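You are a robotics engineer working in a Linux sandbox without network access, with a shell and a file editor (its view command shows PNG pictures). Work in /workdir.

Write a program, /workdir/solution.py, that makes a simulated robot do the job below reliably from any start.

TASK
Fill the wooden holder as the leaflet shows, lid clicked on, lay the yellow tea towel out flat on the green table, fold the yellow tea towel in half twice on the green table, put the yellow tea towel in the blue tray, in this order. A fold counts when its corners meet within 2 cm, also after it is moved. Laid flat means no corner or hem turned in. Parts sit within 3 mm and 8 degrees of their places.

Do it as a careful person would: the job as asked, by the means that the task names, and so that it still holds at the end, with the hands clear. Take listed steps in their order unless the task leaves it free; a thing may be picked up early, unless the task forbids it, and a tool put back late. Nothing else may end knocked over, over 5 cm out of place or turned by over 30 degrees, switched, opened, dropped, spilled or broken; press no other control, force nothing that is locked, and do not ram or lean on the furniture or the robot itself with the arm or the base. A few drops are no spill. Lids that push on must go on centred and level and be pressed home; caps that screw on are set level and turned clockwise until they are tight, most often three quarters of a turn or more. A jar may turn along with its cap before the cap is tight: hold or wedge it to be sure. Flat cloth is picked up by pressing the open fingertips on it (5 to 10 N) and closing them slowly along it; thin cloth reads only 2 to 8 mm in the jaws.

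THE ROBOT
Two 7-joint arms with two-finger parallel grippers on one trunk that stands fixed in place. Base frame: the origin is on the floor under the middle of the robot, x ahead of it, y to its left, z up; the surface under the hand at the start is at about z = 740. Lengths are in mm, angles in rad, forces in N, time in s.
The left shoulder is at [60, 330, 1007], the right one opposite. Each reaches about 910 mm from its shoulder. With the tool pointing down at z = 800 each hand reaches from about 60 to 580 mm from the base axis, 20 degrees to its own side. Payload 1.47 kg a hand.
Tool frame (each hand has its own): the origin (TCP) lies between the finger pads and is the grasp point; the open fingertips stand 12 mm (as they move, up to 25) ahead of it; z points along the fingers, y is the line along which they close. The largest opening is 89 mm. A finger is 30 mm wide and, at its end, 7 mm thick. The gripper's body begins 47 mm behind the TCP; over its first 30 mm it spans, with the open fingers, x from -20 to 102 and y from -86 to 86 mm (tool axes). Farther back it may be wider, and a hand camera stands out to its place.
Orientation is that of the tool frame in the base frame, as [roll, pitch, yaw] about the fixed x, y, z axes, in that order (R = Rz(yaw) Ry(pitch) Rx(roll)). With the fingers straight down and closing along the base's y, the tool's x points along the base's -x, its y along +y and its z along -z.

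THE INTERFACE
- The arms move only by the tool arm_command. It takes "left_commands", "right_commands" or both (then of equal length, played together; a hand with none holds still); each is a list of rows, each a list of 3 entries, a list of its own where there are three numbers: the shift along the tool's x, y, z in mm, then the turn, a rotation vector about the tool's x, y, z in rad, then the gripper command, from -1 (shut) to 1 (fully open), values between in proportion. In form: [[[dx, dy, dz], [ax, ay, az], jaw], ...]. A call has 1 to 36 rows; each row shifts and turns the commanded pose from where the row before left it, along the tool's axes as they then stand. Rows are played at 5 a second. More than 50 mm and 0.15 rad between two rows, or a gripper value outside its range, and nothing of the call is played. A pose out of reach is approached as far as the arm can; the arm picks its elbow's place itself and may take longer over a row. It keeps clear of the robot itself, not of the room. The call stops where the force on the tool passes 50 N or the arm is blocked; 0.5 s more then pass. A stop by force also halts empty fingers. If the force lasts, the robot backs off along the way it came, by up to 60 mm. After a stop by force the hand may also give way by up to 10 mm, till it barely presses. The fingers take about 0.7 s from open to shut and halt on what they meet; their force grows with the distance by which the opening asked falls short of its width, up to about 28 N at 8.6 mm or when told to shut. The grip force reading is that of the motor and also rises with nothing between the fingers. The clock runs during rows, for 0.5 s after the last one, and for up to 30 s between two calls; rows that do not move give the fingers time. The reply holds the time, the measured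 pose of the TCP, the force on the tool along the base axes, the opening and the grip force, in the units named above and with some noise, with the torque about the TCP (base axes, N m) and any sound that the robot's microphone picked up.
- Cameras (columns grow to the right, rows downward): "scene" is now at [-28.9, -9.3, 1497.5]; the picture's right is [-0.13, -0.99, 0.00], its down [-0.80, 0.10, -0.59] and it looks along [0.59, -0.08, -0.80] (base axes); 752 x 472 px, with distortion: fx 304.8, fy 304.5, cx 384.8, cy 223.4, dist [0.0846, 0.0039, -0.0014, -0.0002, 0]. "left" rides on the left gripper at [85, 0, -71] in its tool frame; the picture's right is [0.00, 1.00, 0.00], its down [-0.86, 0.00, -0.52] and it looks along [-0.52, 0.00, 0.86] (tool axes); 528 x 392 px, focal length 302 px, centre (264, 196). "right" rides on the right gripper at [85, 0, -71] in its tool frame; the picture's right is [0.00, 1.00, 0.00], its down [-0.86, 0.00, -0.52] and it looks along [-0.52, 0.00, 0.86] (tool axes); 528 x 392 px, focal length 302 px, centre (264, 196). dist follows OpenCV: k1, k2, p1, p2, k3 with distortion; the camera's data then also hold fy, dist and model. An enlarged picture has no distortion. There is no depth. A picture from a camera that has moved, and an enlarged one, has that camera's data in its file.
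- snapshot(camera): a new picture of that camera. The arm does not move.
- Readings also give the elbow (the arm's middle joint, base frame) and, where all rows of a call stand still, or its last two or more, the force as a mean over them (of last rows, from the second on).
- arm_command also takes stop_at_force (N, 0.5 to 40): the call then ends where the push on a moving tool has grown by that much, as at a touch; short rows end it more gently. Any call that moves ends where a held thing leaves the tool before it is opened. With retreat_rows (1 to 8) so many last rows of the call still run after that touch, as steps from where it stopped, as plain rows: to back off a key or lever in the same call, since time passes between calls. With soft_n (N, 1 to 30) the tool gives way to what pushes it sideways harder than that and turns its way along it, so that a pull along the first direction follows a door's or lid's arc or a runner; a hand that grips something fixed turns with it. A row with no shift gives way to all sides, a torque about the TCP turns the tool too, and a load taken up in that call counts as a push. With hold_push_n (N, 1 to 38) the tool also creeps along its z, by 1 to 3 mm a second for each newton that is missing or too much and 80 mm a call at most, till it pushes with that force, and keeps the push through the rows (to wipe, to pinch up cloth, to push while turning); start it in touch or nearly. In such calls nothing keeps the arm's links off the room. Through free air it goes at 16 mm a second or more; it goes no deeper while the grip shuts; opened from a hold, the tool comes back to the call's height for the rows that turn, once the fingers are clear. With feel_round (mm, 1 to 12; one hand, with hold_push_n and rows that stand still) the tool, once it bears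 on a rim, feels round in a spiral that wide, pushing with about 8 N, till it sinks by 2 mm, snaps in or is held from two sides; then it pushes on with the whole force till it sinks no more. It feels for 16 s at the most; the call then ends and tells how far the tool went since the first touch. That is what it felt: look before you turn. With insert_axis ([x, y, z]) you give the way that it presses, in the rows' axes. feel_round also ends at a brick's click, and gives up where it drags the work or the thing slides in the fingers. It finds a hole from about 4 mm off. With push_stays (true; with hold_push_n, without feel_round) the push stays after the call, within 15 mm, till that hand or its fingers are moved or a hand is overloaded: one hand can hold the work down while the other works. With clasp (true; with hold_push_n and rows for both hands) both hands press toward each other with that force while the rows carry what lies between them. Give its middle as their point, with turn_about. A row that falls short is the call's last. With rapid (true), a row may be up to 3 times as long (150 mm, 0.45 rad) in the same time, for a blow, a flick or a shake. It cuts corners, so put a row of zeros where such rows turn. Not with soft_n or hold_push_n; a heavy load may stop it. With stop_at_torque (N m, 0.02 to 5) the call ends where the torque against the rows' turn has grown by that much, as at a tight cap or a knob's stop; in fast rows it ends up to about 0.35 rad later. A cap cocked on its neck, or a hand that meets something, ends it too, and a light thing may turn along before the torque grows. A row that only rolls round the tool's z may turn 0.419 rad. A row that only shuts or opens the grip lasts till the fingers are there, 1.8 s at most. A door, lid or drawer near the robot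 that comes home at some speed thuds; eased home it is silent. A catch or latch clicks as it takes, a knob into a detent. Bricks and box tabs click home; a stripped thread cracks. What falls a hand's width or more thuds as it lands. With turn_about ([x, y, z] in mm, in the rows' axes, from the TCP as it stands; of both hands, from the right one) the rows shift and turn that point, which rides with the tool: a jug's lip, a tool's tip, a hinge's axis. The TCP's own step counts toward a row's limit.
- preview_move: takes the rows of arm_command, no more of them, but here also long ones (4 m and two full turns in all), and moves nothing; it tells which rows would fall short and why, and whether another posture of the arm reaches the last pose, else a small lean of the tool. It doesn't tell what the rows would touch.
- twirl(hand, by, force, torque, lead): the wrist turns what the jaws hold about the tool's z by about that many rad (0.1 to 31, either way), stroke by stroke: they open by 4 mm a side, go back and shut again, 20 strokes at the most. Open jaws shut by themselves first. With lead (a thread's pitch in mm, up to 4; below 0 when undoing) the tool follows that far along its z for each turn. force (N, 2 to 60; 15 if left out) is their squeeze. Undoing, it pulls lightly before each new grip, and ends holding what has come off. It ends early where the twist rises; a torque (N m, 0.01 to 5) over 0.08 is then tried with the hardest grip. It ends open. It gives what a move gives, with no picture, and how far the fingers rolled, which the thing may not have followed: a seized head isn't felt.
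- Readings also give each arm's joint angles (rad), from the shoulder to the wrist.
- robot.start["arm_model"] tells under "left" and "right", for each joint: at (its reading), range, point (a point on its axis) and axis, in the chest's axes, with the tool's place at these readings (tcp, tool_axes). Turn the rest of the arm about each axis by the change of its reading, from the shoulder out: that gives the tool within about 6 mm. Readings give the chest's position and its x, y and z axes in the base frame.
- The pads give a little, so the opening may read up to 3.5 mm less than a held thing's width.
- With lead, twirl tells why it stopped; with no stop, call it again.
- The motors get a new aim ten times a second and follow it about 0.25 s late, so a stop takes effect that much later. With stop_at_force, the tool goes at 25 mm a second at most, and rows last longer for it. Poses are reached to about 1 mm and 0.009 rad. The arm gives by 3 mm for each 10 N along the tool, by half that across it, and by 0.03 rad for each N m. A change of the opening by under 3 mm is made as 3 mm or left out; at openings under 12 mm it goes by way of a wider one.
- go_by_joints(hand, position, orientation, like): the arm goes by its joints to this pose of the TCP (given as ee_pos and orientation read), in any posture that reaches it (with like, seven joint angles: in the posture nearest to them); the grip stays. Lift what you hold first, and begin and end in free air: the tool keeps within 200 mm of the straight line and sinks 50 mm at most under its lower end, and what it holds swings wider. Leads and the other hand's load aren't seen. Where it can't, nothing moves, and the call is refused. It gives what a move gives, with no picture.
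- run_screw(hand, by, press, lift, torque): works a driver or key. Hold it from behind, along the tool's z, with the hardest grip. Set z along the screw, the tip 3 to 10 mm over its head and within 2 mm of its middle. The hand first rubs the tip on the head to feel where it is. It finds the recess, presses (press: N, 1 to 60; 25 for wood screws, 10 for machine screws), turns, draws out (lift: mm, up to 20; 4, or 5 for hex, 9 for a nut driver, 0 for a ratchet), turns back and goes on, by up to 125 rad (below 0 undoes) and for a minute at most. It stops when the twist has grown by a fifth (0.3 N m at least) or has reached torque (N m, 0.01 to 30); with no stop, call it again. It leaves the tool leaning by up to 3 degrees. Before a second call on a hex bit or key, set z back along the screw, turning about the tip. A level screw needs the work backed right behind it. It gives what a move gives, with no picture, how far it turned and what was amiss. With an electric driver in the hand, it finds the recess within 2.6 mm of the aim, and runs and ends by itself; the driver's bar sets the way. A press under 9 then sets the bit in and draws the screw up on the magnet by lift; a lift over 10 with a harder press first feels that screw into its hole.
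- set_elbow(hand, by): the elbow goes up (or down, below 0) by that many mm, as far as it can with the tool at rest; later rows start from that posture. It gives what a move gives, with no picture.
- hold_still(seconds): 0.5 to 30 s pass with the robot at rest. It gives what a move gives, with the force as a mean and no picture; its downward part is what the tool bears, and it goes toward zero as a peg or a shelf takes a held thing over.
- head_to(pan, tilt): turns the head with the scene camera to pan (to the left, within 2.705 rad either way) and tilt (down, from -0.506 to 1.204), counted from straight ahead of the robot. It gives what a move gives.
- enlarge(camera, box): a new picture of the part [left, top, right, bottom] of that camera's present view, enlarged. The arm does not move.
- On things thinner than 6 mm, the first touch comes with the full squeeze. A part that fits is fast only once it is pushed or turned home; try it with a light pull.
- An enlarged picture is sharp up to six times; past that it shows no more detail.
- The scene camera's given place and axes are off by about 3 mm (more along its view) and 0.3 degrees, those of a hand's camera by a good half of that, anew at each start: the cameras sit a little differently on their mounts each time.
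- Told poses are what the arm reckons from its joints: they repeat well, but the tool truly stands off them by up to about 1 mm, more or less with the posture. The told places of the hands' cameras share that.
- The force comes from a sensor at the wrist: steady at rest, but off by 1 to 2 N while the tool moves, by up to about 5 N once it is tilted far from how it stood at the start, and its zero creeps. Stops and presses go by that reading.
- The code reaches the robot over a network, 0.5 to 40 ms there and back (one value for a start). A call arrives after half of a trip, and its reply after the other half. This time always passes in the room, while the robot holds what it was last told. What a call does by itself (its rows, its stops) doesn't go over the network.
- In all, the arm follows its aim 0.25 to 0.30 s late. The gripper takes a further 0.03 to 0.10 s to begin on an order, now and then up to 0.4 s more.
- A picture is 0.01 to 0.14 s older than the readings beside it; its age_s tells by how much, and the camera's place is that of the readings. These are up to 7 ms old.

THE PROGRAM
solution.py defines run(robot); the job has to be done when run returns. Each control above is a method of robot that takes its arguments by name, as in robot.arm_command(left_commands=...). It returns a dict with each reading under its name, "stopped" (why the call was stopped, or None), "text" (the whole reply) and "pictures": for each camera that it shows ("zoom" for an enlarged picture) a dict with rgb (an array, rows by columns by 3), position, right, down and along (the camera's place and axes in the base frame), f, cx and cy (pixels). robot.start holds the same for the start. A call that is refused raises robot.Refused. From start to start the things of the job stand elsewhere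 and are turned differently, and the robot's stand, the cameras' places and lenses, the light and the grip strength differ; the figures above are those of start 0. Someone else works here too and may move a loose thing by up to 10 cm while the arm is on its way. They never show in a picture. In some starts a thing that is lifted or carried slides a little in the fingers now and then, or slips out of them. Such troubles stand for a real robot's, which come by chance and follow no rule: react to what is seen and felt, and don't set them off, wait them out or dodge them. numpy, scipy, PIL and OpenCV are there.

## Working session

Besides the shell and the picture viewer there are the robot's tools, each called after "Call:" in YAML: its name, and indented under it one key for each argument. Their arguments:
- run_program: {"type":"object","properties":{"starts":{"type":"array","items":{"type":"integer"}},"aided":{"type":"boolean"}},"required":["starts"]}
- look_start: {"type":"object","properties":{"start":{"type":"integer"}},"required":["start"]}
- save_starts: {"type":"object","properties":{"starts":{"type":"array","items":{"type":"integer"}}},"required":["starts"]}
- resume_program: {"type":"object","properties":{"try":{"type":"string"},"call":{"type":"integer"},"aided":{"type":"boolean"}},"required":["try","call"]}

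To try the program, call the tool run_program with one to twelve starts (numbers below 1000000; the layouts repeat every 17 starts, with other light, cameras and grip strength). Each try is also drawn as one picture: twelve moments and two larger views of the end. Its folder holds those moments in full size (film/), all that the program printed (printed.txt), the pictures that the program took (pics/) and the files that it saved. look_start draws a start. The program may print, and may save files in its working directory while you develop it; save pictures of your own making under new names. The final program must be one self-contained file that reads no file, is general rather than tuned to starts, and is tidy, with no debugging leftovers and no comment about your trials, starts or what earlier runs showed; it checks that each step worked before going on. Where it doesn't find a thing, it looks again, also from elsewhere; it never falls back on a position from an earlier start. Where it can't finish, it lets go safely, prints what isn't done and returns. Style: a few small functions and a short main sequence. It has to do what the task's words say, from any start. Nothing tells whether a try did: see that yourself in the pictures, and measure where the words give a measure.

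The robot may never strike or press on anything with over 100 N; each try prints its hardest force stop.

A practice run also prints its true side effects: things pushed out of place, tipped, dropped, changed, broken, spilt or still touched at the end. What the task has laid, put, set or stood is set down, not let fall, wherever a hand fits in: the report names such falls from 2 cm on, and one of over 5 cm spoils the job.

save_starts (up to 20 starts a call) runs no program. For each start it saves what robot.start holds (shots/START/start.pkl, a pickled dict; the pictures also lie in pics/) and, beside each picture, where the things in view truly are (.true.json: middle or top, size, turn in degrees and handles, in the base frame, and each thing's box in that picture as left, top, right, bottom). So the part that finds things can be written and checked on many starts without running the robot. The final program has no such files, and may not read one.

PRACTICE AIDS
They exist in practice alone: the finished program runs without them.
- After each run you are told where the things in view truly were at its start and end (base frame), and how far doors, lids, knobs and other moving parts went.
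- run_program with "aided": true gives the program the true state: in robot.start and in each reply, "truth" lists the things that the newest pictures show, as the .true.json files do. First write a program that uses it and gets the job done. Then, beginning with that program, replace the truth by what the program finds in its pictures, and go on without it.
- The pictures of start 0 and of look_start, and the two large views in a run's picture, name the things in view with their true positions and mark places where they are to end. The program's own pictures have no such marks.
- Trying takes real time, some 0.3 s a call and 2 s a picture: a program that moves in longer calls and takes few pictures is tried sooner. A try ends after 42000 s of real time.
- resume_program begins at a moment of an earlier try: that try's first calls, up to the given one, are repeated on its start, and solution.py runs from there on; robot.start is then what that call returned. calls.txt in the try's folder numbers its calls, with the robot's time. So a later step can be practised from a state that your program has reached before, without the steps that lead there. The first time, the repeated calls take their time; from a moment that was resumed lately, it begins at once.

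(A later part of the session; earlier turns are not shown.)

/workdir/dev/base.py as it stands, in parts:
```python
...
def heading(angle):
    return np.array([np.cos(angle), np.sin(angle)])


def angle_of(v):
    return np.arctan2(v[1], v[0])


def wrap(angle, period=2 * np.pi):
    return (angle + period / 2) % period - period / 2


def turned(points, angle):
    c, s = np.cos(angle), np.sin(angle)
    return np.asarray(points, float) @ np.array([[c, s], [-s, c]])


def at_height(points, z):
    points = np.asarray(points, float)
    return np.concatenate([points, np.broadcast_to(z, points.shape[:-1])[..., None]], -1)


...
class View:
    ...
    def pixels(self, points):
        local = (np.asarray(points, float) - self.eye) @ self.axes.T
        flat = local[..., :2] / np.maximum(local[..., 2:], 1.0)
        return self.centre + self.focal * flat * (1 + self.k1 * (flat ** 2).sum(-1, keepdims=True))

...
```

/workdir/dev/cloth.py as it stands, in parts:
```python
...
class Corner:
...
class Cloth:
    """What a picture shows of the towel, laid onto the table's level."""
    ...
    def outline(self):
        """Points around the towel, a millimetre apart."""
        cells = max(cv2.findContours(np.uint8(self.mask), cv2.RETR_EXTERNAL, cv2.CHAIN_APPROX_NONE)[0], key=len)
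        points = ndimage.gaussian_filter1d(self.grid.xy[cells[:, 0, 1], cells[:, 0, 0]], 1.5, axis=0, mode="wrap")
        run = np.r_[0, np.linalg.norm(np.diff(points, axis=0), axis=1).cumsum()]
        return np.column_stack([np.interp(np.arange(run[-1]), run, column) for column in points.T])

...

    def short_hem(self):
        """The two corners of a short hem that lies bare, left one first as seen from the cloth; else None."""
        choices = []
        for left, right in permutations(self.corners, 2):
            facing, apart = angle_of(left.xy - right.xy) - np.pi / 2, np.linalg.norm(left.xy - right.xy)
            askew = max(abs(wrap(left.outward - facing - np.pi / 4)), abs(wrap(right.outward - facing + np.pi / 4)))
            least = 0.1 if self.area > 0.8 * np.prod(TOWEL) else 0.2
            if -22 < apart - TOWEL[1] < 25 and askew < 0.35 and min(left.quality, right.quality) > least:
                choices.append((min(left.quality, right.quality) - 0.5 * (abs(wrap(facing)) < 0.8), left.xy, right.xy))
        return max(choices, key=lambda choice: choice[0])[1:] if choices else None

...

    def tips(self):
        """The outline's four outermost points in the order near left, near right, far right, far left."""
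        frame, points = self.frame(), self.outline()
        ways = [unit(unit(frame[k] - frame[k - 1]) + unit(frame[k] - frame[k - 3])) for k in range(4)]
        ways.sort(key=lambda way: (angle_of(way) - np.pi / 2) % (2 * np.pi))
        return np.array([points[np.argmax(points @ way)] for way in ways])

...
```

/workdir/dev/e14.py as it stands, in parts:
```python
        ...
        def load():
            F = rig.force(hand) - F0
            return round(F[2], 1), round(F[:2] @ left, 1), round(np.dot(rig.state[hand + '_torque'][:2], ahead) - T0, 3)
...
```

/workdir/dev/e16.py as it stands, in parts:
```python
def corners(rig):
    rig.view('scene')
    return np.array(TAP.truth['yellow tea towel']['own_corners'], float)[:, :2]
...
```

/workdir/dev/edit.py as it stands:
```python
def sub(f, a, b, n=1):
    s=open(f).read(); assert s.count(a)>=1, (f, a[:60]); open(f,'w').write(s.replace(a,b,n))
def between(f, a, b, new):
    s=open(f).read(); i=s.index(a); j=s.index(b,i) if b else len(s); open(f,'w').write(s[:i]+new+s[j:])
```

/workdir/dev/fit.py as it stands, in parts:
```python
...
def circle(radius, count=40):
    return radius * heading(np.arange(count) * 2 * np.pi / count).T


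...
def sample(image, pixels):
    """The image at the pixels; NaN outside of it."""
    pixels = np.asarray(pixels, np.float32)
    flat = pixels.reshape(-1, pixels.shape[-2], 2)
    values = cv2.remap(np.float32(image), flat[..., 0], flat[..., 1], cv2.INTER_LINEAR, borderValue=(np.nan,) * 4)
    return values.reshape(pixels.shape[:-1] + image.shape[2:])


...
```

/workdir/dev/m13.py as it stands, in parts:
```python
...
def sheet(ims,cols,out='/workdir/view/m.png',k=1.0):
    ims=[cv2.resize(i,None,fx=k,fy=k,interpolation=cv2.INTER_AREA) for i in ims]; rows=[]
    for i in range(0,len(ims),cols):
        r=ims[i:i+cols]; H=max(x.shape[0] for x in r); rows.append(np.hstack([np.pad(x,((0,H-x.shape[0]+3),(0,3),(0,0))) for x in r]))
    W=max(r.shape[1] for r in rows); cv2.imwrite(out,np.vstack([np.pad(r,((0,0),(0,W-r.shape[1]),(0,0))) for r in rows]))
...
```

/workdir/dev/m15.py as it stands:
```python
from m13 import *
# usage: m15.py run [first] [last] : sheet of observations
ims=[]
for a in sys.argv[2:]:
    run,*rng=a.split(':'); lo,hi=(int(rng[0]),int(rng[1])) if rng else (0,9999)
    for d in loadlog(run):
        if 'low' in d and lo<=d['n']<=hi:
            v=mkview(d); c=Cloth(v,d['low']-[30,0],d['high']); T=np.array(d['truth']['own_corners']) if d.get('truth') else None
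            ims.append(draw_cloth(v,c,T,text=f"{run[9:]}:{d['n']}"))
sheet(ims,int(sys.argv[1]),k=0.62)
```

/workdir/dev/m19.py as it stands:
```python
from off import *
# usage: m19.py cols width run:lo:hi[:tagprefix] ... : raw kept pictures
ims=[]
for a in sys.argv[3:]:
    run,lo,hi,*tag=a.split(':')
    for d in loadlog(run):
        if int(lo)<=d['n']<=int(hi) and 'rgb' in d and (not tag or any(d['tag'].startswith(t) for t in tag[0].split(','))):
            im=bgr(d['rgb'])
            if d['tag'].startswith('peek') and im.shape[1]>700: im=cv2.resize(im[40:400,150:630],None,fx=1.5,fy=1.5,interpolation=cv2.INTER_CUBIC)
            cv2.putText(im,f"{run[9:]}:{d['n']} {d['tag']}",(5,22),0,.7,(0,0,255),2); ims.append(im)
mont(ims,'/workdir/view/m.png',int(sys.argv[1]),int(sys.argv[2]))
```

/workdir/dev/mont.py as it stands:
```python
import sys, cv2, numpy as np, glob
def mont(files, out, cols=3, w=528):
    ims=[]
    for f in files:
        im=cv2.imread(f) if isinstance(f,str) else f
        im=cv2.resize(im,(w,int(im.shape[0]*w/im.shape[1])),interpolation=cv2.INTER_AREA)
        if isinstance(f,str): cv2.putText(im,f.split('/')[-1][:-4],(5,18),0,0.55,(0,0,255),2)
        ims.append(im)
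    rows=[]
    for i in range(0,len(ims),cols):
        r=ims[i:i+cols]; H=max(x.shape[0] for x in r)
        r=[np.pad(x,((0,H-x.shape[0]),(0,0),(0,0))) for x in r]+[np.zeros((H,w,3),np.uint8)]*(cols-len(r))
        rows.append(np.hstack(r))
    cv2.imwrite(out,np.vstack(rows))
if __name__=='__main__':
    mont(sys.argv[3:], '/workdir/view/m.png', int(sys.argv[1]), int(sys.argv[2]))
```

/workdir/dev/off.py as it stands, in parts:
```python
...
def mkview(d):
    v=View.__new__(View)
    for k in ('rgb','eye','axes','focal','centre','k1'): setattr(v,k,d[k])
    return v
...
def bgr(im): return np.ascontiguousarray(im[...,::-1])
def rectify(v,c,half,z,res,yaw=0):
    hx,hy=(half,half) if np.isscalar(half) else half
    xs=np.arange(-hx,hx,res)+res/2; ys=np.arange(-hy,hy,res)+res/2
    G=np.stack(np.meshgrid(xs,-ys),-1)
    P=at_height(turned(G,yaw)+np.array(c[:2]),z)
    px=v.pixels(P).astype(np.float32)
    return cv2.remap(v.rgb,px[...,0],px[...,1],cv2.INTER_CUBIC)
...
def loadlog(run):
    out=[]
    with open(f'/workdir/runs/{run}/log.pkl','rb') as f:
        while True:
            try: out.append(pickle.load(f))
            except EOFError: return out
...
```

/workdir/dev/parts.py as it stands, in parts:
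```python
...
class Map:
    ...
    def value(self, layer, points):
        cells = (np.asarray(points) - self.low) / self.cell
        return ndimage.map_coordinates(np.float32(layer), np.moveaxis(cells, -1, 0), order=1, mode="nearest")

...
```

```bash
cd /workdir; tail -3 runs/033_start54/calls.txt | cut -c1-600; grep "pinch left\|pinch right" runs/033_start54/notes.txt | tail -2; grep "pinch left\|pinch right" runs/033_start57/notes.txt | tail -2; grep -h "SOUND" runs/033_*/notes.txt | cut -d' ' -f3- | sort | uniq -c | sort -rn | head; grep -h "OBSERVE area 1[34]" runs/033_*/notes.txt | cut -c1-250; cat dev/m13.py; cat dev/off.py; cat dev/mock.py; cat /tmp/t2.py
```

```text
352 571.0 s arm_command
353 571.9 s arm_command
354 579.2 s arm_command
[342 541s] pinch left [330.85 -71.59] 0.12 2.88 miss 2
[348 558s] pinch right [ 555.35 -105.09] 0.15 -0.05 miss 45
[210 257s] pinch right [ 365.13 -136.58] 0.05 -2.62 miss 48
[216 271s] pinch left [543.24 -36.99] 0.12 0.65 miss 89
     12 SOUND ['heard: snap']
[392 694s] OBSERVE area 130 [293. 450. 270. 464.] [0.43, 0.29, 0.23, 0.17] [[864, 10, 741], [861, -236, 741], [415, -241, 742], [429, 50, 741]] open 0.86 top 760.0 sides [246. 446. 291. 437.] diag [514. 518.]
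[416 689s] OBSERVE area 132 [311. 395. 317. 446.] [0.73, 0.57, 0.36, 0.11, 0.04] [[894, 183, 742], [845, -119, 741], [490, -139, 741], [470, 172, 741]] open 0.88 top 771.0 sides [306. 356. 312. 424.] diag [517. 475.]
[461 815s] OBSERVE area 142 [314. 441. 314. 447.] [0.72, 0.7, 0.17, 0.14] [[457, -117, 745], [453, 197, 743], [896, 190, 741], [902, -108, 741]] open 0.95 top 758.0 sides [314. 443. 298. 445.] diag [536. 543.]
[379 660s] OBSERVE area 141 [311. 432. 308. 450.] [0.66, 0.61, 0.51, 0.18] [[367, -199, 745], [360, 114, 741], [808, 128, 741], [804, -163, 741]] open 0.96 top 760.0 sides [313. 448. 291. 438.] diag [549. 523.]
[284 452s] OBSERVE area 134 [313. 432. 314. 422.] [0.66, 0.64, 0.29, 0.07] [[883, -310, 741], [886, -3, 741], [515, 64, 741], [467, -247, 741]] open 0.9 top 771.0 sides [307. 377. 315. 421.] diag [525. 485.]
[329 563s] OBSERVE area 144 [314. 446. 315. 442.] [0.72, 0.71, 0.18, 0.1] [[473, 13, 741], [462, -304, 741], [908, -320, 741], [899, -22, 741]] open 0.99 top 754.0 sides [317. 446. 298. 427.] diag [548. 520.]
[580 1028s] OBSERVE area 139 [311. 436. 307. 440.] [0.72, 0.61, 0.13, 0.07] [[458, 29, 741], [469, -283, 750], [892, -269, 741], [879, 15, 741]] open 0.91 top 772.0 sides [312. 423. 284. 421.] diag [526. 507.]
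from off import *
def draw_cloth(v,c,truth=None,res=1.25,text=''):
    g=c.grid; im=np.uint8(np.nan_to_num(sample(v.rgb,v.pixels(at_height(g.xy,741)))))[...,::-1].copy()
    pts=g.xy[c.mask]
    def px(p): return tuple(int(x) for x in ((np.array(p[:2])-g.low)/g.cell)[::-1].round())
    if len(pts)<10: return im[::-1,::-1].copy()
    for p in c.outline()[::3]: cv2.circle(im,px(p),0,(255,0,255),-1)
    for k in c.corners: cv2.line(im,px(k.xy),px(k.xy+18*heading(k.outward)),(0,0,255) if k.quality>.4 else (255,0,0),2)
    if truth is not None:
        for p in truth: cv2.circle(im,px(p),5,(0,0,0),1)
    lo=np.maximum(((pts.min(0)-50-g.low)/g.cell).astype(int),0); hi=((pts.max(0)+50-g.low)/g.cell).astype(int)
    im=im[lo[0]:hi[0],lo[1]:hi[1]][::-1,::-1].copy()
    for k in c.corners:
        if k.quality>.1:
            u,w=px(k.xy+25*heading(k.outward)); cv2.putText(im,f'{k.quality:.2f}'[1:],(im.shape[1]-1-(u-lo[1])-12,im.shape[0]-1-(w-lo[0])+4),0,.45,(255,255,255),1)
    cv2.putText(im,text,(3,14),0,.5,(255,255,255),1)
    return im
def sheet(ims,cols,out='/workdir/view/m.png',k=1.0):
    ims=[cv2.resize(i,None,fx=k,fy=k,interpolation=cv2.INTER_AREA) for i in ims]; rows=[]
    for i in range(0,len(ims),cols):
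        r=ims[i:i+cols]; H=max(x.shape[0] for x in r); rows.append(np.hstack([np.pad(x,((0,H-x.shape[0]+3),(0,3),(0,0))) for x in r]))
    W=max(r.shape[1] for r in rows); cv2.imwrite(out,np.vstack([np.pad(r,((0,0),(0,W-r.shape[1]),(0,0))) for r in rows]))
if __name__=='__main__':
    ims=[]
    for run in ('008_start8','008_start12'):
        for d in loadlog(run):
            if d['tag'] in('released zoom','flat zoom','pile','corner','tip'):
                v=mkview(d); t0=time.time(); c=Cloth(v,(280,-400),(900,450)); T=np.array(d['truth']['own_corners'])
                print(d['tag'],round(time.time()-t0,2),[(round(k.quality,2),int(np.linalg.norm(T[:,:2]-k.xy,axis=1).min()),k.faults) for k in c.corners if k.quality>.12])
                ims.append(draw_cloth(v,c,T))
    sheet(ims,5)
import pickle, sys, glob, os, time
sys.path.insert(0,'/workdir/dev')
from mont import mont
for _f in ('base','fit','parts','holder','cloth','towel'):
    if os.path.exists(f'/workdir/dev/{_f}.py'): exec(compile(open(f'/workdir/dev/{_f}.py').read(),_f+'.py','exec'))
def mkview(d):
    v=View.__new__(View)
    for k in ('rgb','eye','axes','focal','centre','k1'): setattr(v,k,d[k])
    return v
def load(run):
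    return pickle.load(open(f'/workdir/runs/{run}/log.pkl','rb'))
def picview(path):
    import json
    d=json.load(open(path[:-4]+'.json')); d['rgb']=cv2.imread(path)[...,::-1].copy()
    return View(d)
def bgr(im): return np.ascontiguousarray(im[...,::-1])
def rectify(v,c,half,z,res,yaw=0):
    hx,hy=(half,half) if np.isscalar(half) else half
    xs=np.arange(-hx,hx,res)+res/2; ys=np.arange(-hy,hy,res)+res/2
    G=np.stack(np.meshgrid(xs,-ys),-1)
    P=at_height(turned(G,yaw)+np.array(c[:2]),z)
    px=v.pixels(P).astype(np.float32)
    return cv2.remap(v.rgb,px[...,0],px[...,1],cv2.INTER_CUBIC)
def dots(im,px,col=(0,255,255),k=1):
    for u,v in np.reshape(px,(-1,2)):
        if abs(u)<5000 and abs(v)<5000: cv2.circle(im,(int(round(((u+.5)*k-.5)*16)),int(round(((v+.5)*k-.5)*16))),12,col,-1,cv2.LINE_AA,4)
    return im
np.set_printoptions(precision=2,suppress=True,linewidth=170)
def loadlog(run):
    out=[]
    with open(f'/workdir/runs/{run}/log.pkl','rb') as f:
        while True:
            try: out.append(pickle.load(f))
            except EOFError: return out
def note(*a): print(*[round(float(x), 2) if isinstance(x, (float, np.floating)) else x for x in a])
def keep(*a,**k): pass
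"""Kinematic stand-in that only catches exceptions."""
import os, sys, pickle, numpy as np
from scipy.spatial.transform import Rotation as R
os.makedirs('/tmp/mock',exist_ok=True); os.chdir('/tmp/mock')
for f in ('notes.txt','log.pkl'):
    if os.path.exists(f): os.remove(f)
exec(open('/workdir/solution.py').read())
def loadlog(run):
    out=[]
    with open(f'/workdir/runs/{run}/log.pkl','rb') as f:
        while True:
            try: out.append(pickle.load(f))
            except EOFError: return out
class Mock:
    Refused=Exception
    def __init__(s,pics):
        s.st=pickle.load(open('/workdir/shots/8/start.pkl','rb')); s.st['stopped']=None; s.st['text']=''; s.start=dict(s.st); s.pics=pics; s.k=0
    def pic(s):
        d=s.pics[min(s.k,len(s.pics)-1)]
        p=dict(rgb=d['rgb'],position=d['eye'],right=d['axes'][0],down=d['axes'][1],along=d['axes'][2],f=d['focal'][0],cx=d['centre'][0]+.5,cy=d['centre'][1]+.5)
        if d['k1']: p['dist']=[d['k1']]
        return dict(s.st,pictures={k:p for k in('scene','left','right','zoom')})
    def snapshot(s,camera): return s.pic()
    def enlarge(s,camera,box): return s.pic()
    def go_by_joints(s,hand,position,orientation,like=None):
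        s.st[hand+'_ee_pos']=position; s.st[hand+'_orientation']=orientation; s.st[hand+'_joint angles']=[0]*7; s.k+=0; return dict(s.st)
    def arm_command(s,**kw):
        for h in('left','right'):
            rows=kw.get(h+'_commands')
            if not rows: continue
            assert len(rows)<=36
            if kw.get('stop_at_force')==3: rows=rows[:1]
            p=np.array(s.st[h+'_ee_pos']); r=R.from_euler('xyz',s.st[h+'_orientation'])
            for d,a,j in rows:
                assert np.linalg.norm(d)<=50 and np.linalg.norm(a)<=.15,(d,a)
                p=p+r.apply(d); r=r*R.from_rotvec(a)
            s.st[h+'_ee_pos']=p.tolist(); s.st[h+'_orientation']=r.as_euler('xyz').tolist(); s.st[h+'_grip_width']=max(2.5,(j+1)*44.5)
        return dict(s.st)
exec(open('/workdir/dev/mock.py').read())
L=loadlog('029_start36')
H=[d for d in L if d['tag']=='compare'][-1]['holder']
def at(n): return [d for d in L if d['n']==n and 'rgb' in d][-1:]
m=Tap(Mock([d for d in L if d['tag']=='peek stretched'][:1])); rig=Rig(m)
table=(np.array([375.,-590]),np.array([1055.,590])); t=Towel(rig,table,H)
m._r.pics=[d for d in L if d['tag']=='peek folded'][-1:]; t.observe(); print('tray',t.tray)
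for n in (221,244,308,331):
    m._r.pics=at(n); c=Cloth(rig.view('scene'),*table); t0=time.time(); s=t.choose_spots(c,0); print(n,s,time.time()-t0)
t.open_out(s,True); print(t.twist, t.next_corner(c))
t.open_out({'right':spot_on_hem(np.array([480,60.]),np.pi,np.pi/2)},True); t.release()
l=np.array([450,30.]); r=np.array([760,30.]); t.use_hem(r,l)
t.aim=lambda h,s,p:p
m._r.pics=at(446); t.halve(Cloth(rig.view('scene'),*table))
m._r.pics=at(471); c=Cloth(rig.view('scene'),*table); t.quarter(c)
TAP.truth['yellow tea towel']=at(471)[0]['truth']; ridge_cycles(t,c,[(54,0),(78,14)])
m._r.pics=at(498); c=Cloth(rig.view('scene'),*table)
for TRY['carry'] in ('ridge',0.0):
    try: t.put_away(c)
    except Lost: print('lost'); t.put_down()
print('\n'.join(l[:170] for l in open('notes.txt').read().split('\n')[-45:]))
```

```bash
cd /workdir; python3 dev/m15.py 7 033_start54 033_start59; python3 - <<'E'
import cv2
a=cv2.imread('/workdir/view/m.png'); print(a.shape)
E
```

```text
(646, 1552, 3)
```

View /workdir/view/m.png

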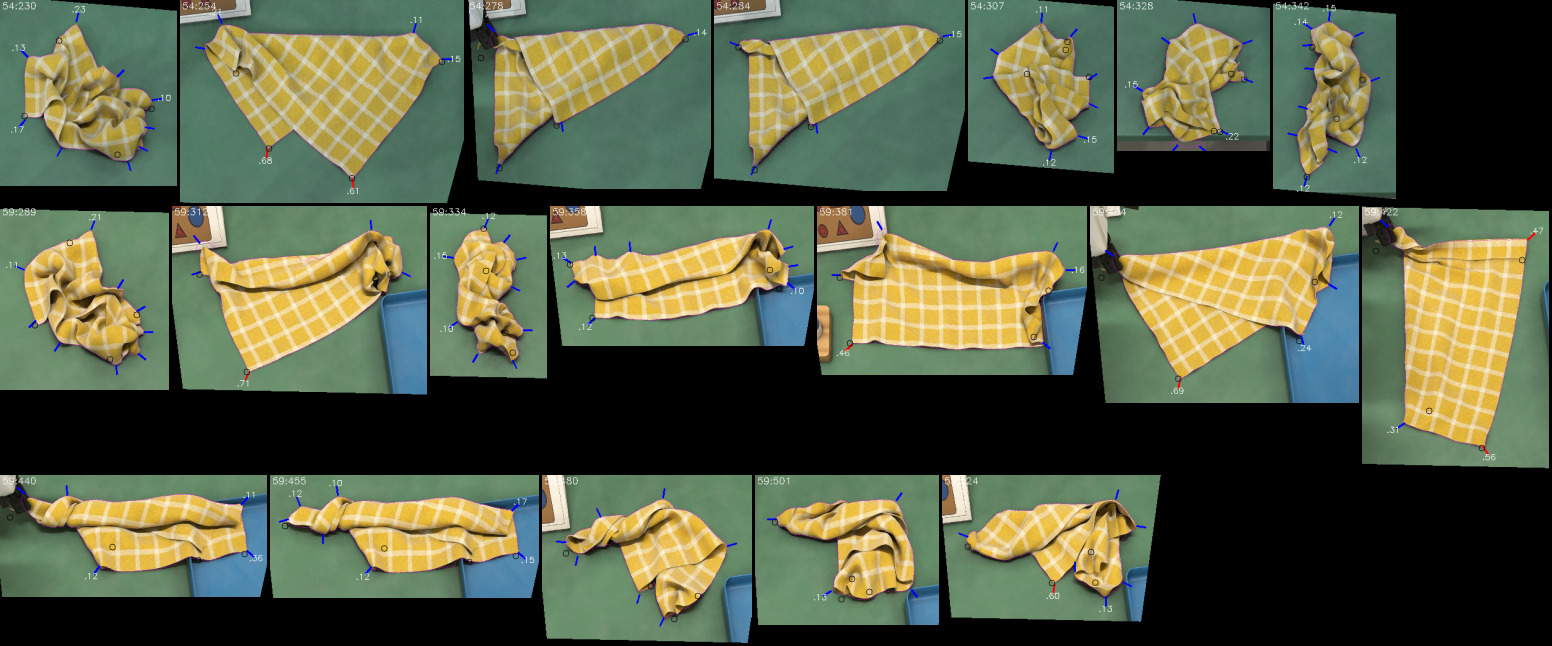

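```bash
cd /workdir; cat > dev/m24.py <<'E'
from off import *
# usage: m24.py run:n ... : far hem close-ups
ims=[]
for a in sys.argv[1:]:
    run,n=a.split(':')
    for d in loadlog(run):
        if d['n']==int(n) and 'low' in d:
            v=mkview(d); T=np.array(d['truth']['own_corners'],float); far=T[np.argsort(-T[:,0])[:2]]
            c=far.mean(0)[:2]-[30,0]
            im=bgr(rectify(v,c,(200,90),741,0.5,-np.pi/2))
            for p in T:
                q=turned(p[:2]-c,np.pi/2); cv2.circle(im,(int((q[0]+200)/.5),int((90-q[1])/.5)),5,(0,0,255),1)
            cv2.putText(im,a[9:],(5,22),0,.7,(0,0,255),2); ims.append(im)
mont(ims,'/workdir/view/m.png',2,800)
E
cd dev; python3 m24.py 033_start55:416 033_start55:461 033_start58:379 033_start60:284 033_start60:329 033_start62:580 033_start51:392 033_start51:319; grep -h -A1 "release at" ../runs/033_start5[58]/notes.txt ../runs/033_start6[02]/notes.txt | grep -B1 "area 1[34]" | grep release
```

```text
[408 675s]    release at [array([880.49, 154.71,  11.24]), array([877.45, -96.93,  14.02])]
[453 803s]    release at [array([878.33, 164.32,   9.92]), array([ 876.5 , -105.87,   11.51])]
[371 648s]    release at [array([793.81,  92.52,   5.46]), array([ 793.53, -160.42,    5.29])]
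[276 440s]    release at [array([873.74, -41.74,  15.21]), array([ 875.87, -304.4 ,   11.35])]
[321 554s]    release at [array([877.83, -32.67,  15.63]), array([ 882.83, -306.46,   15.48])]
[572 1016s]    release at [array([876.29,  -6.45,  20.28]), array([ 880.59, -263.3 ,   13.16])]
```

View /workdir/view/m.png

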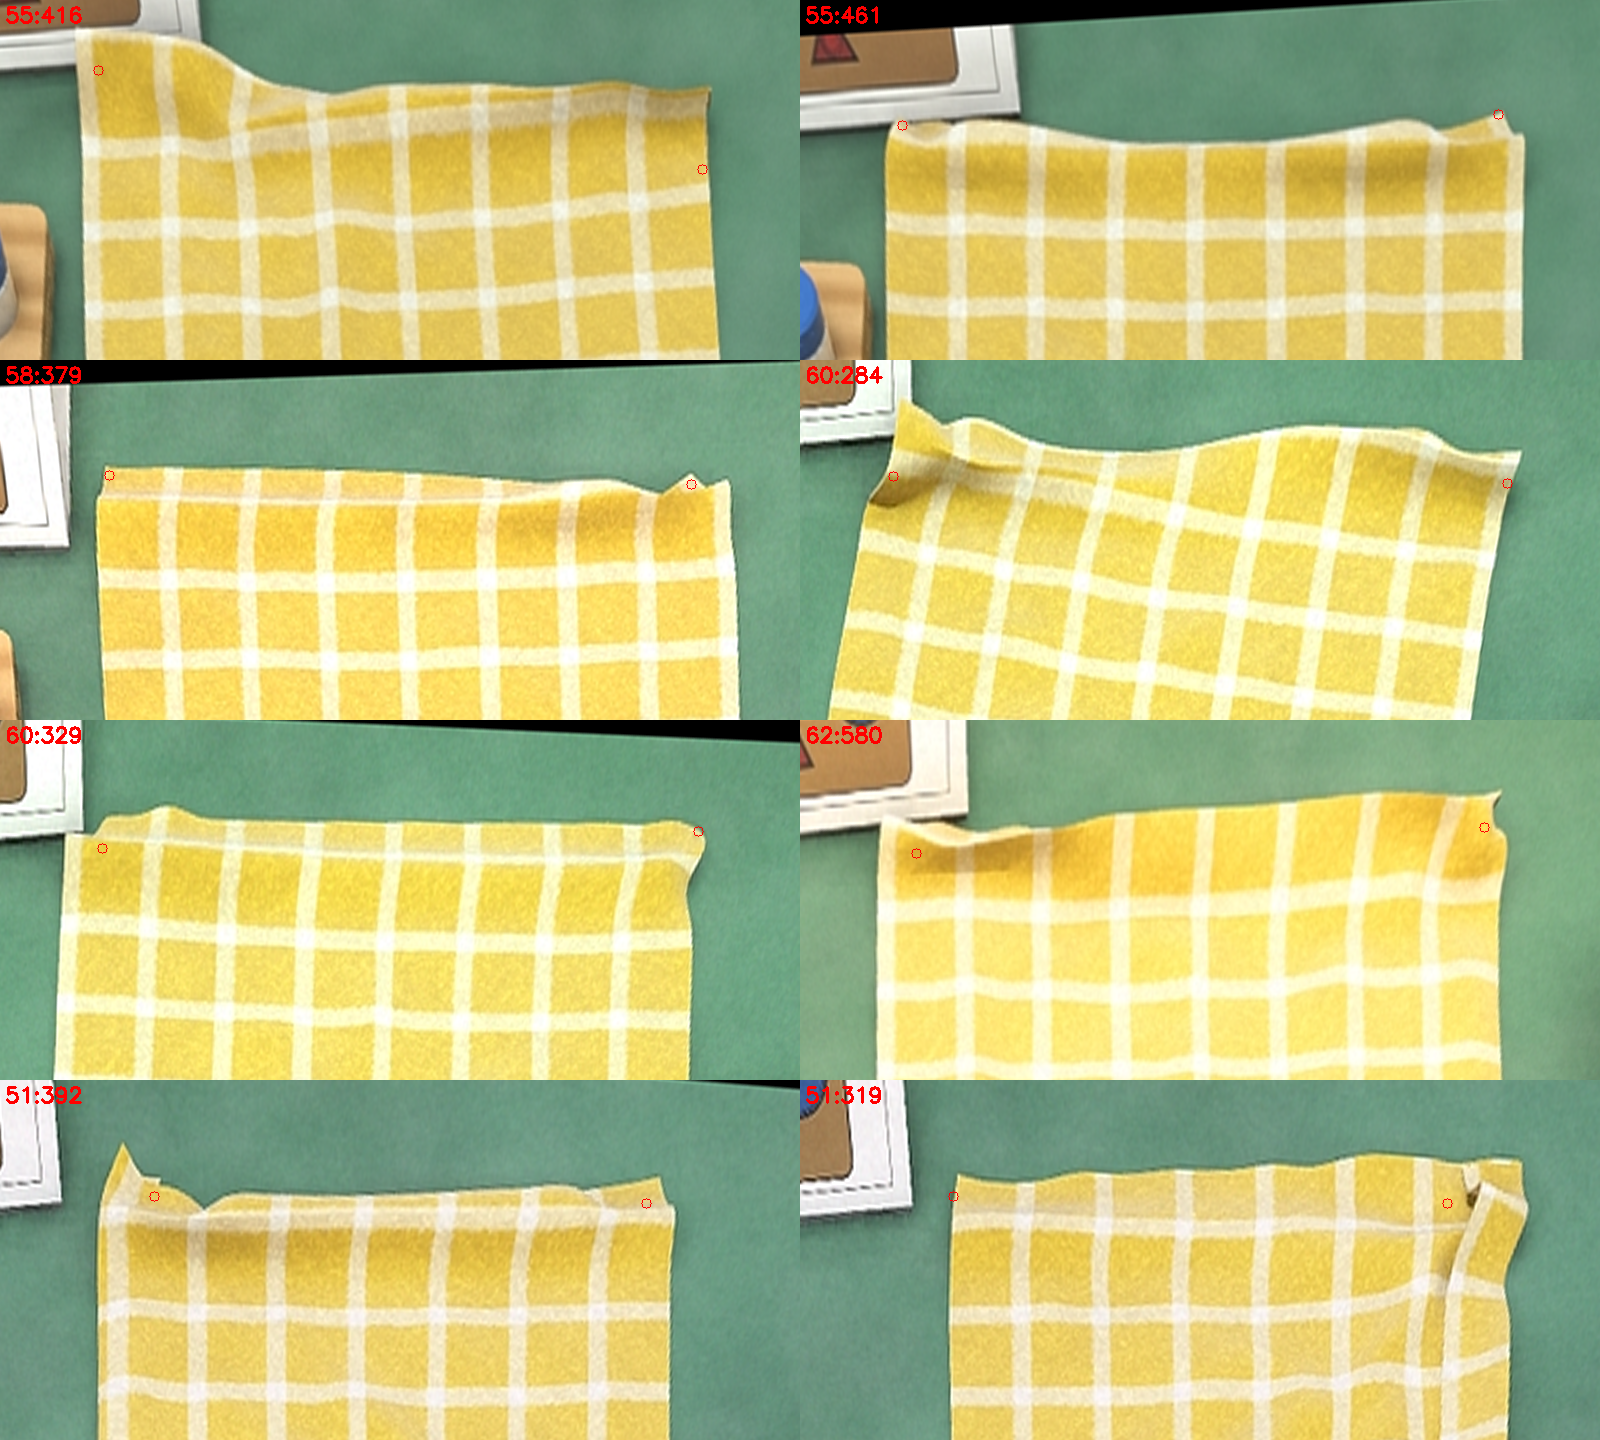

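```bash
cd /workdir/dev; python3 m19.py 4 450 033_start55:280:460:peek 033_start59:290:430:peek 033_start54:230:280:peek
```

```text
(no output)
```

View /workdir/view/m.png

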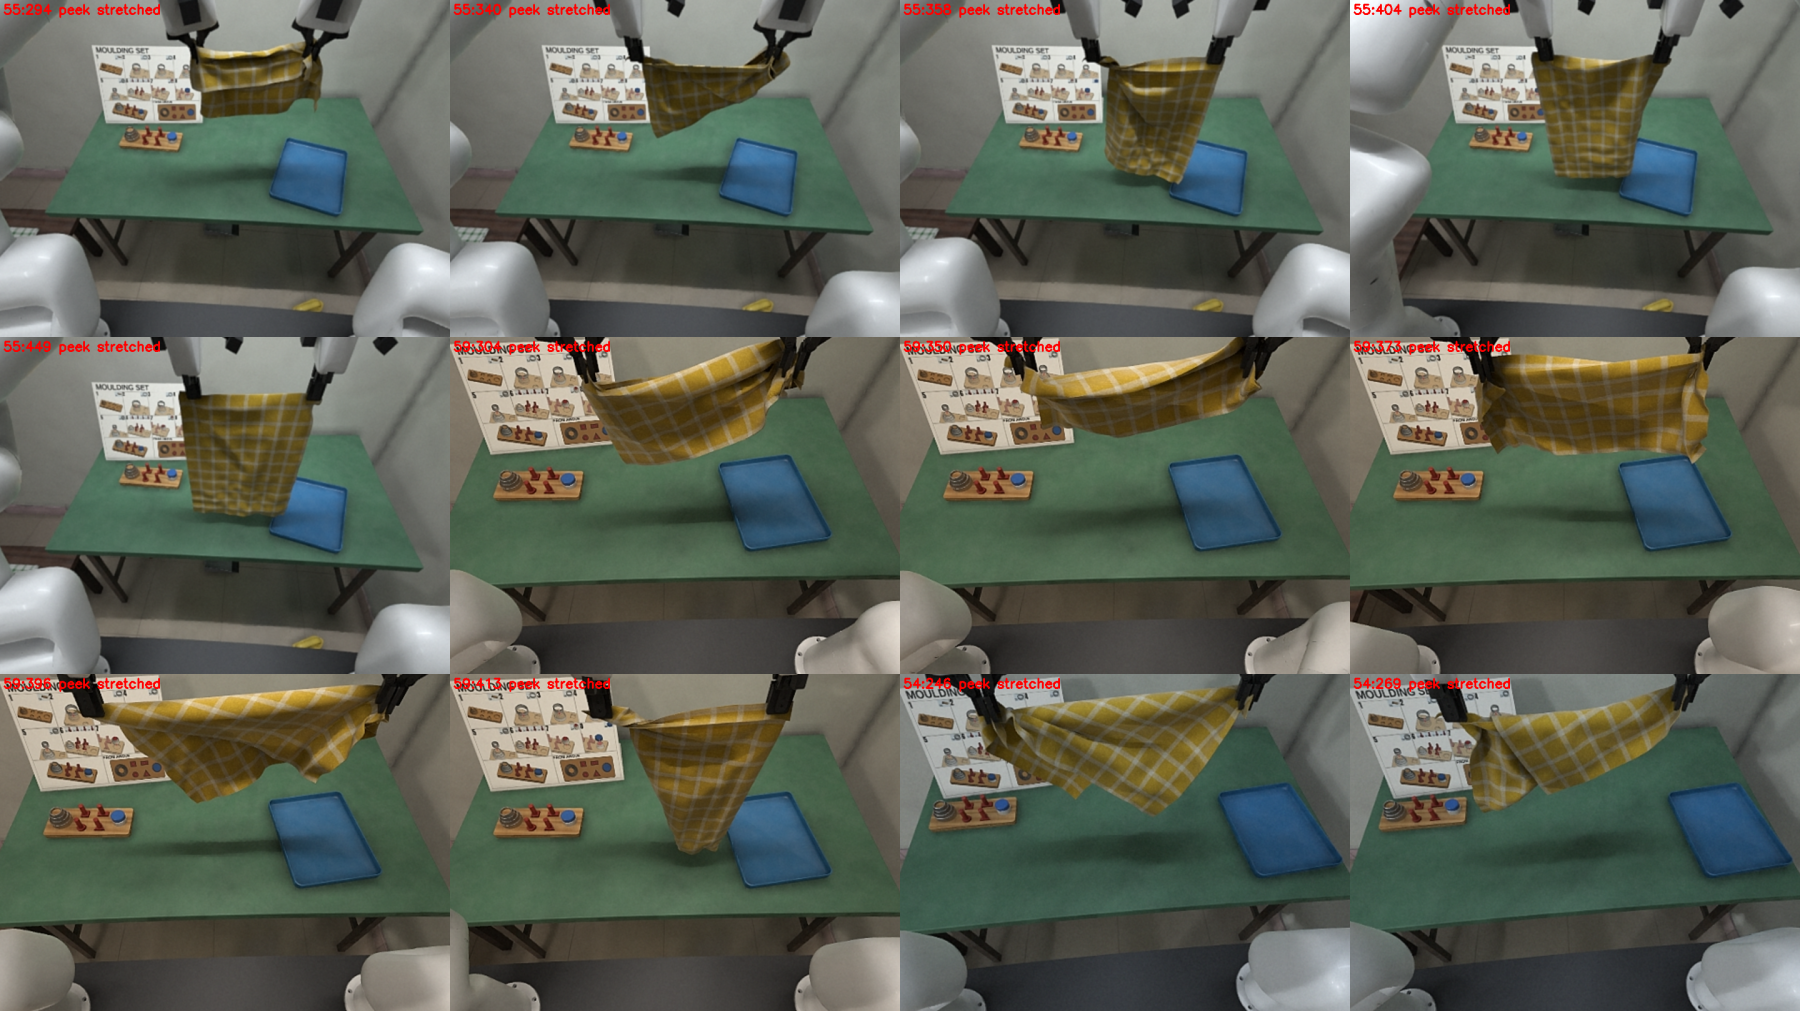

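```bash
cd /workdir/dev; cp towel.py towel4.py; cp cloth.py cloth4.py; cat edit.py; sed -n 1,103p fit.py | grep -n "class Map" -A42; grep -n "def colours" -A22 *.py | grep "^fit\|^parts" | cut -d- -f3- | head -50; python3 - <<'E'
import json,glob
for s in range(17):
    fs=glob.glob(f'/workdir/shots/{s}/pics/*scene.true.json')
    if not fs: continue
    d=json.load(open(fs[0])); d=d if isinstance(d,list) else d.get('things',d)
    T={t['name']:t for t in d}
    print(s,[ (k[:5],T[k].get('middle',T[k].get('top'))[:2],T[k].get('yaw')) for k in ('green table','wooden holder','tray') if k in T])
E
```

```text
def sub(f, a, b, n=1):
    s=open(f).read(); assert s.count(a)>=1, (f, a[:60]); open(f,'w').write(s.replace(a,b,n))
def between(f, a, b, new):
    s=open(f).read(); i=s.index(a); j=s.index(b,i) if b else len(s); open(f,'w').write(s[:i]+new+s[j:])
parts.py:19:def colours(view):
    """Masks of the picture by kind of colour."""
    red, blue = tints(view)
    return {"green": (red < -0.14) & (blue < 0.05), "red": red > 0.55, "blue": (red < -0.15) & (blue > 0.15),
            "warm": (red > 0) & (red < 0.5) & (blue < -0.22), "reddish": red > 0.05,
            "pink": (red > 0.17) & (blue > -0.25), "pale": (red > -0.14) & (red < 0.2) & (blue > -0.25),
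            "yellow": (red > -0.05) & (red < 0.45) & (blue + red < -0.33)}


class Map:
    """A grid over the table: rows run along x, columns along y."""

    def __init__(self, low, high, cell):
        self.low, self.cell = np.array(low, float), cell
        self.shape = tuple(np.ceil((np.array(high) - self.low) / cell).astype(int))
        self.xy = self.low + cell * np.indices(self.shape).transpose(1, 2, 0)

    def layer(self, view, image, z):
        """The image laid onto the level z; 0 where the picture does not reach."""
        return np.nan_to_num(sample(image, view.pixels(at_height(self.xy, z))))

    def value(self, layer, points):
        cells = (np.asarray(points) - self.low) / self.cellTraceback (most recent call last):
  File "<stdin>", line 7, in <module>
TypeError: 'NoneType' object is not subscriptable
```

```bash
cd /workdir/dev; cat m23.py; sed -n 40,60p parts.py; python3 - <<'E'
import json,glob
fs=glob.glob('/workdir/shots/3/pics/*scene.true.json'); print(open(fs[0]).read()[:900])
E
```

```text
import json,glob,numpy as np,cv2,pickle
from off import *
ims=[]
for s in range(17):
    st=pickle.load(open(f'/workdir/shots/{s}/start.pkl','rb')); v=View(st['pictures']['scene'])
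    g=Map((200,-750),(1100,700),4)
    im=np.uint8(np.nan_to_num(sample(v.rgb,v.pixels(at_height(g.xy,741)))))[...,::-1].copy()
    f=sorted(glob.glob(f'/workdir/shots/{s}/pics/*scene*.true.json'))[0]; d=json.load(open(f)); T={t['name']:t for t in (d if isinstance(d,list) else d['things'])}
    def px(p): return tuple(int(x) for x in ((np.array(p[:2])-g.low)/g.cell)[::-1].round())
    for y in (-200,0,200): cv2.line(im,px((200,y)),px((230,y)),(0,0,255),1)
    out=[s]
    for n,c in (('tray',(255,255,0)),('wooden holder',(0,0,255)),('green table',(255,255,255))):
        t=T.get(n)
        if not t: continue
        m=np.array((t.get('top') or t.get('centre'))[:2]); a=np.radians(t.get('yaw',0))
        P=turned(box(*t['size'][:2]),a)+m
        cv2.polylines(im,[np.array([px(p) for p in P])],True,c,1)
        out+=[n[:4],P.min(0).round(),P.max(0).round()]
    print(*out)
    im=im[::-1,::-1].copy(); cv2.putText(im,str(s),(3,14),0,.5,(0,0,255),1); ims.append(im)
from m13 import sheet
sheet(ims,4)
    def value(self, layer, points):
        cells = (np.asarray(points) - self.low) / self.cell
        return ndimage.map_coordinates(np.float32(layer), np.moveaxis(cells, -1, 0), order=1, mode="nearest")

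    def filled(self, outline):
        cells = (cv2.convexHull(np.float32(outline))[:, 0] - self.low) / self.cell
        return cv2.fillConvexPoly(np.zeros(self.shape, np.uint8), np.int32(cells[:, ::-1].round()), 1) > 0

    def mean_in(self, layer, inside, radius):
        """At each cell, the mean of the layer over the offsets for which inside(offsets) holds."""
        n = int(radius / self.cell) + 1
        kernel = np.float32(inside(self.cell * (np.indices((2 * n + 1,) * 2).transpose(1, 2, 0) - n)))
        return cv2.filter2D(layer, -1, kernel / kernel.sum(), borderType=cv2.BORDER_CONSTANT)

    def ring_mean(self, layer, inner, outer):
        return self.mean_in(layer, lambda d: (np.hypot(*d.T).T >= inner) & (np.hypot(*d.T).T <= outer), outer)

    def peaks(self, score, least, apart):
        """Places of the local maxima, best first."""
        places, score = [], score.copy()
        while score.max() > least:
{"time_s": 0.0, "things": [{"name": "wooden holder", "centre": [616.0, 383.0, 769.0], "size": [240.0, 100.0, 58.0], "yaw": -88.0, "tilt": 0, "foot_top_z": [740.0, 798.0], "box": [187, 171, 279, 209]}, {"name": "large pastry ring", "centre": [535.0, 178.0, 748.0], "size": [58.0, 58.0, 16.0], "yaw": 67.0, "tilt": 0, "foot_top_z": [740.0, 756.0], "box": [294, 197, 315, 216]}, {"name": "medium pastry ring", "centre": [455.0, 448.0, 748.0], "size": [49.0, 49.0, 16.0], "yaw": 98.0, "tilt": 0, "foot_top_z": [740.0, 756.0], "box": [189, 228, 212, 247]}, {"name": "small pastry ring", "centre": [446.0, 347.0, 748.0], "size": [40.0, 40.0, 16.0], "yaw": -110.0, "tilt": 0, "foot_top_z": [740.0, 756.0], "box": [230, 230, 249, 245]}, {"name": "tiny pastry ring", "centre": [418.0, 45.0, 748.0], "size": [31.0, 31.0, 16.0], "yaw": -39.0, "tilt": 0, "foot_top_z": [740.0,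 756.0], "box": [346, 231, 358, 244]
```

```bash
cd /workdir/dev; python3 m23.py; python3 - <<'E'
from edit import *
sub('cloth.py','''        points = ndimage.gaussian_filter1d(self.grid.xy[cells[:, 0, 1], cells[:, 0, 0]], 1.5, axis=0, mode="wrap")
''','''        points = ndimage.gaussian_filter1d(self.grid.xy[cells[:, 0, 1], cells[:, 0, 0]], 1.5, axis=0, mode="wrap")
        points = points[::int(np.sign(cv2.contourArea(np.float32(points), oriented=True)))]
''')
sub('cloth.py','"""Points around the towel, a millimetre apart."""','"""Points around the towel, counterclockwise and a millimetre apart."""')
between('cloth.py','    def short_hem(self):','    def tips(self):','''    def hems(self):
        """Stretches of the outline that are straight and run with the check: their points and their two corners."""
        points = self.outline()
        back, ahead = points - np.roll(points, 18, axis=0), np.roll(points, -18, axis=0) - points
        way, bend = angle_of((back + ahead).T), wrap(angle_of(ahead.T) - angle_of(back.T))
        inside = points + 26 * heading(way + np.pi / 2).T
        core = self.weave * ndimage.binary_erosion(self.mask, iterations=3)
        real, imaginary, weight = (self.grid.value(ndimage.gaussian_filter(layer, 15 / self.grid.cell), inside)
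                                   for layer in (core.real, core.imag, abs(core)))
        even = (abs(bend) < 0.45) & (((real + 1j * imaginary) * np.exp(-4j * way)).real > 0.15 * weight)
        points, even = (np.roll(values, -abs(bend).argmax(), axis=0) for values in (points, even))
        hems = []
        for run, in ndimage.find_objects(ndimage.label(even)[0]):
            hem = points[max(run.start - 12, 0):run.stop + 12]
            if len(hem) > 200:
                hems.append((hem, [self.corner_near(end) for end in hem[[0, -1]]]))
        return hems

    def corner_near(self, xy):
        return next((corner for corner in self.corners if np.linalg.norm(corner.xy - xy) < 25), Corner(xy, 0.0, 0.0))

''')
E
cat > m25.py <<'E'
from m13 import *
# usage: m25.py cols run[:lo:hi] : hems found
ims=[]
for a in sys.argv[2:]:
    run,*rng=a.split(':'); lo,hi=(int(rng[0]),int(rng[1])) if rng else (0,9999)
    for d in loadlog(run):
        if 'low' in d and lo<=d['n']<=hi:
            v=mkview(d); c=Cloth(v,d['low']-[30,0],d['high']); g=c.grid
            im=np.uint8(np.nan_to_num(sample(v.rgb,v.pixels(at_height(g.xy,741)))))[...,::-1].copy()
            def px(p): return tuple(int(x) for x in ((np.array(p[:2])-g.low)/g.cell)[::-1].round())
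            H=c.hems()
            for k,(h,ends) in enumerate(H):
                cv2.polylines(im,[np.array([px(p) for p in h])],False,[(0,0,255),(255,0,0),(255,0,255),(0,0,0)][k%4],3)
                for e in ends:
                    if e.quality>.15: cv2.circle(im,px(e.xy),int(4+12*e.quality),(255,255,255),2)
            im=im[::-1,::-1].copy(); cv2.putText(im,f"{run[9:]}:{d['n']} "+' '.join(str(len(h)) for h,_ in H),(3,18),0,.65,(255,255,255),2); ims.append(im)
sheet(ims,int(sys.argv[1]),k=0.45)
E
python3 m25.py 8 033_start51 033_start54 033_start55:0:400 033_start58:0:340 033_start59 033_start62:0:540
```

```text
0 tray [ 434. -594.] [ 766. -322.] wood [623. 228.] [731. 472.] gree [ 375. -640.] [1055.  540.]
1 tray [ 442. -447.] [ 792. -145.] wood [596. 138.] [716. 386.] gree [ 325. -590.] [1005.  590.]
2 tray [ 412. -528.] [ 778. -198.] wood [618. 188.] [754. 440.] gree [ 375. -590.] [1055.  590.]
3 tray [ 327. -631.] [ 649. -373.] wood [562. 261.] [670. 505.] gree [ 275. -640.] [955. 540.]
4 tray [ 442. -447.] [ 798. -137.] wood [709. 205.] [821. 449.] gree [ 425. -590.] [1105.  590.]
5 tray [ 589. -548.] [ 899. -304.] wood [638. 146.] [774. 398.] gree [ 425. -590.] [1105.  590.]
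6 tray [ 416. -517.] [ 784. -183.] wood [519. 124.] [663. 378.] gree [ 275. -640.] [955. 540.]
7 tray [ 368. -498.] [ 700. -226.] wood [599. 166.] [711. 410.] gree [ 325. -590.] [1005.  590.]
8 tray [ 332. -438.] [ 660. -170.] wood [515. 250.] [615. 490.] gree [ 275. -590.] [955. 590.]
9 tray [ 454. -583.] [ 756. -349.] wood [709. 163.] [813. 405.] gree [ 425. -640.] [1105.  540.]
10 tray [ 509. -661.] [ 827. -407.] wood [715. 183.] [819. 425.] gree [ 425. -690.] [1105.  490.]
11 tray [ 523. -646.] [ 881. -332.] wood [646. 190.] [794. 446.] gree [ 425. -690.] [1105.  490.]
12 tray [ 454. -516.] [ 806. -210.] wood [568. 285.] [676. 529.] gree [ 325. -640.] [1005.  540.]
13 tray [ 395. -555.] [ 697. -321.] wood [521.  50.] [629. 294.] gree [ 275. -690.] [955. 490.]
14 tray [ 405. -542.] [ 707. -308.] wood [634. 266.] [734. 506.] gree [ 375. -640.] [1055.  540.]
15 tray [ 471. -670.] [ 781. -426.] wood [661. 177.] [765. 419.] gree [ 425. -690.] [1105.  490.]
16 tray [ 517. -545.] [ 867. -243.] wood [643. 231.] [771. 481.] gree [ 375. -640.] [1055.  540.]
```

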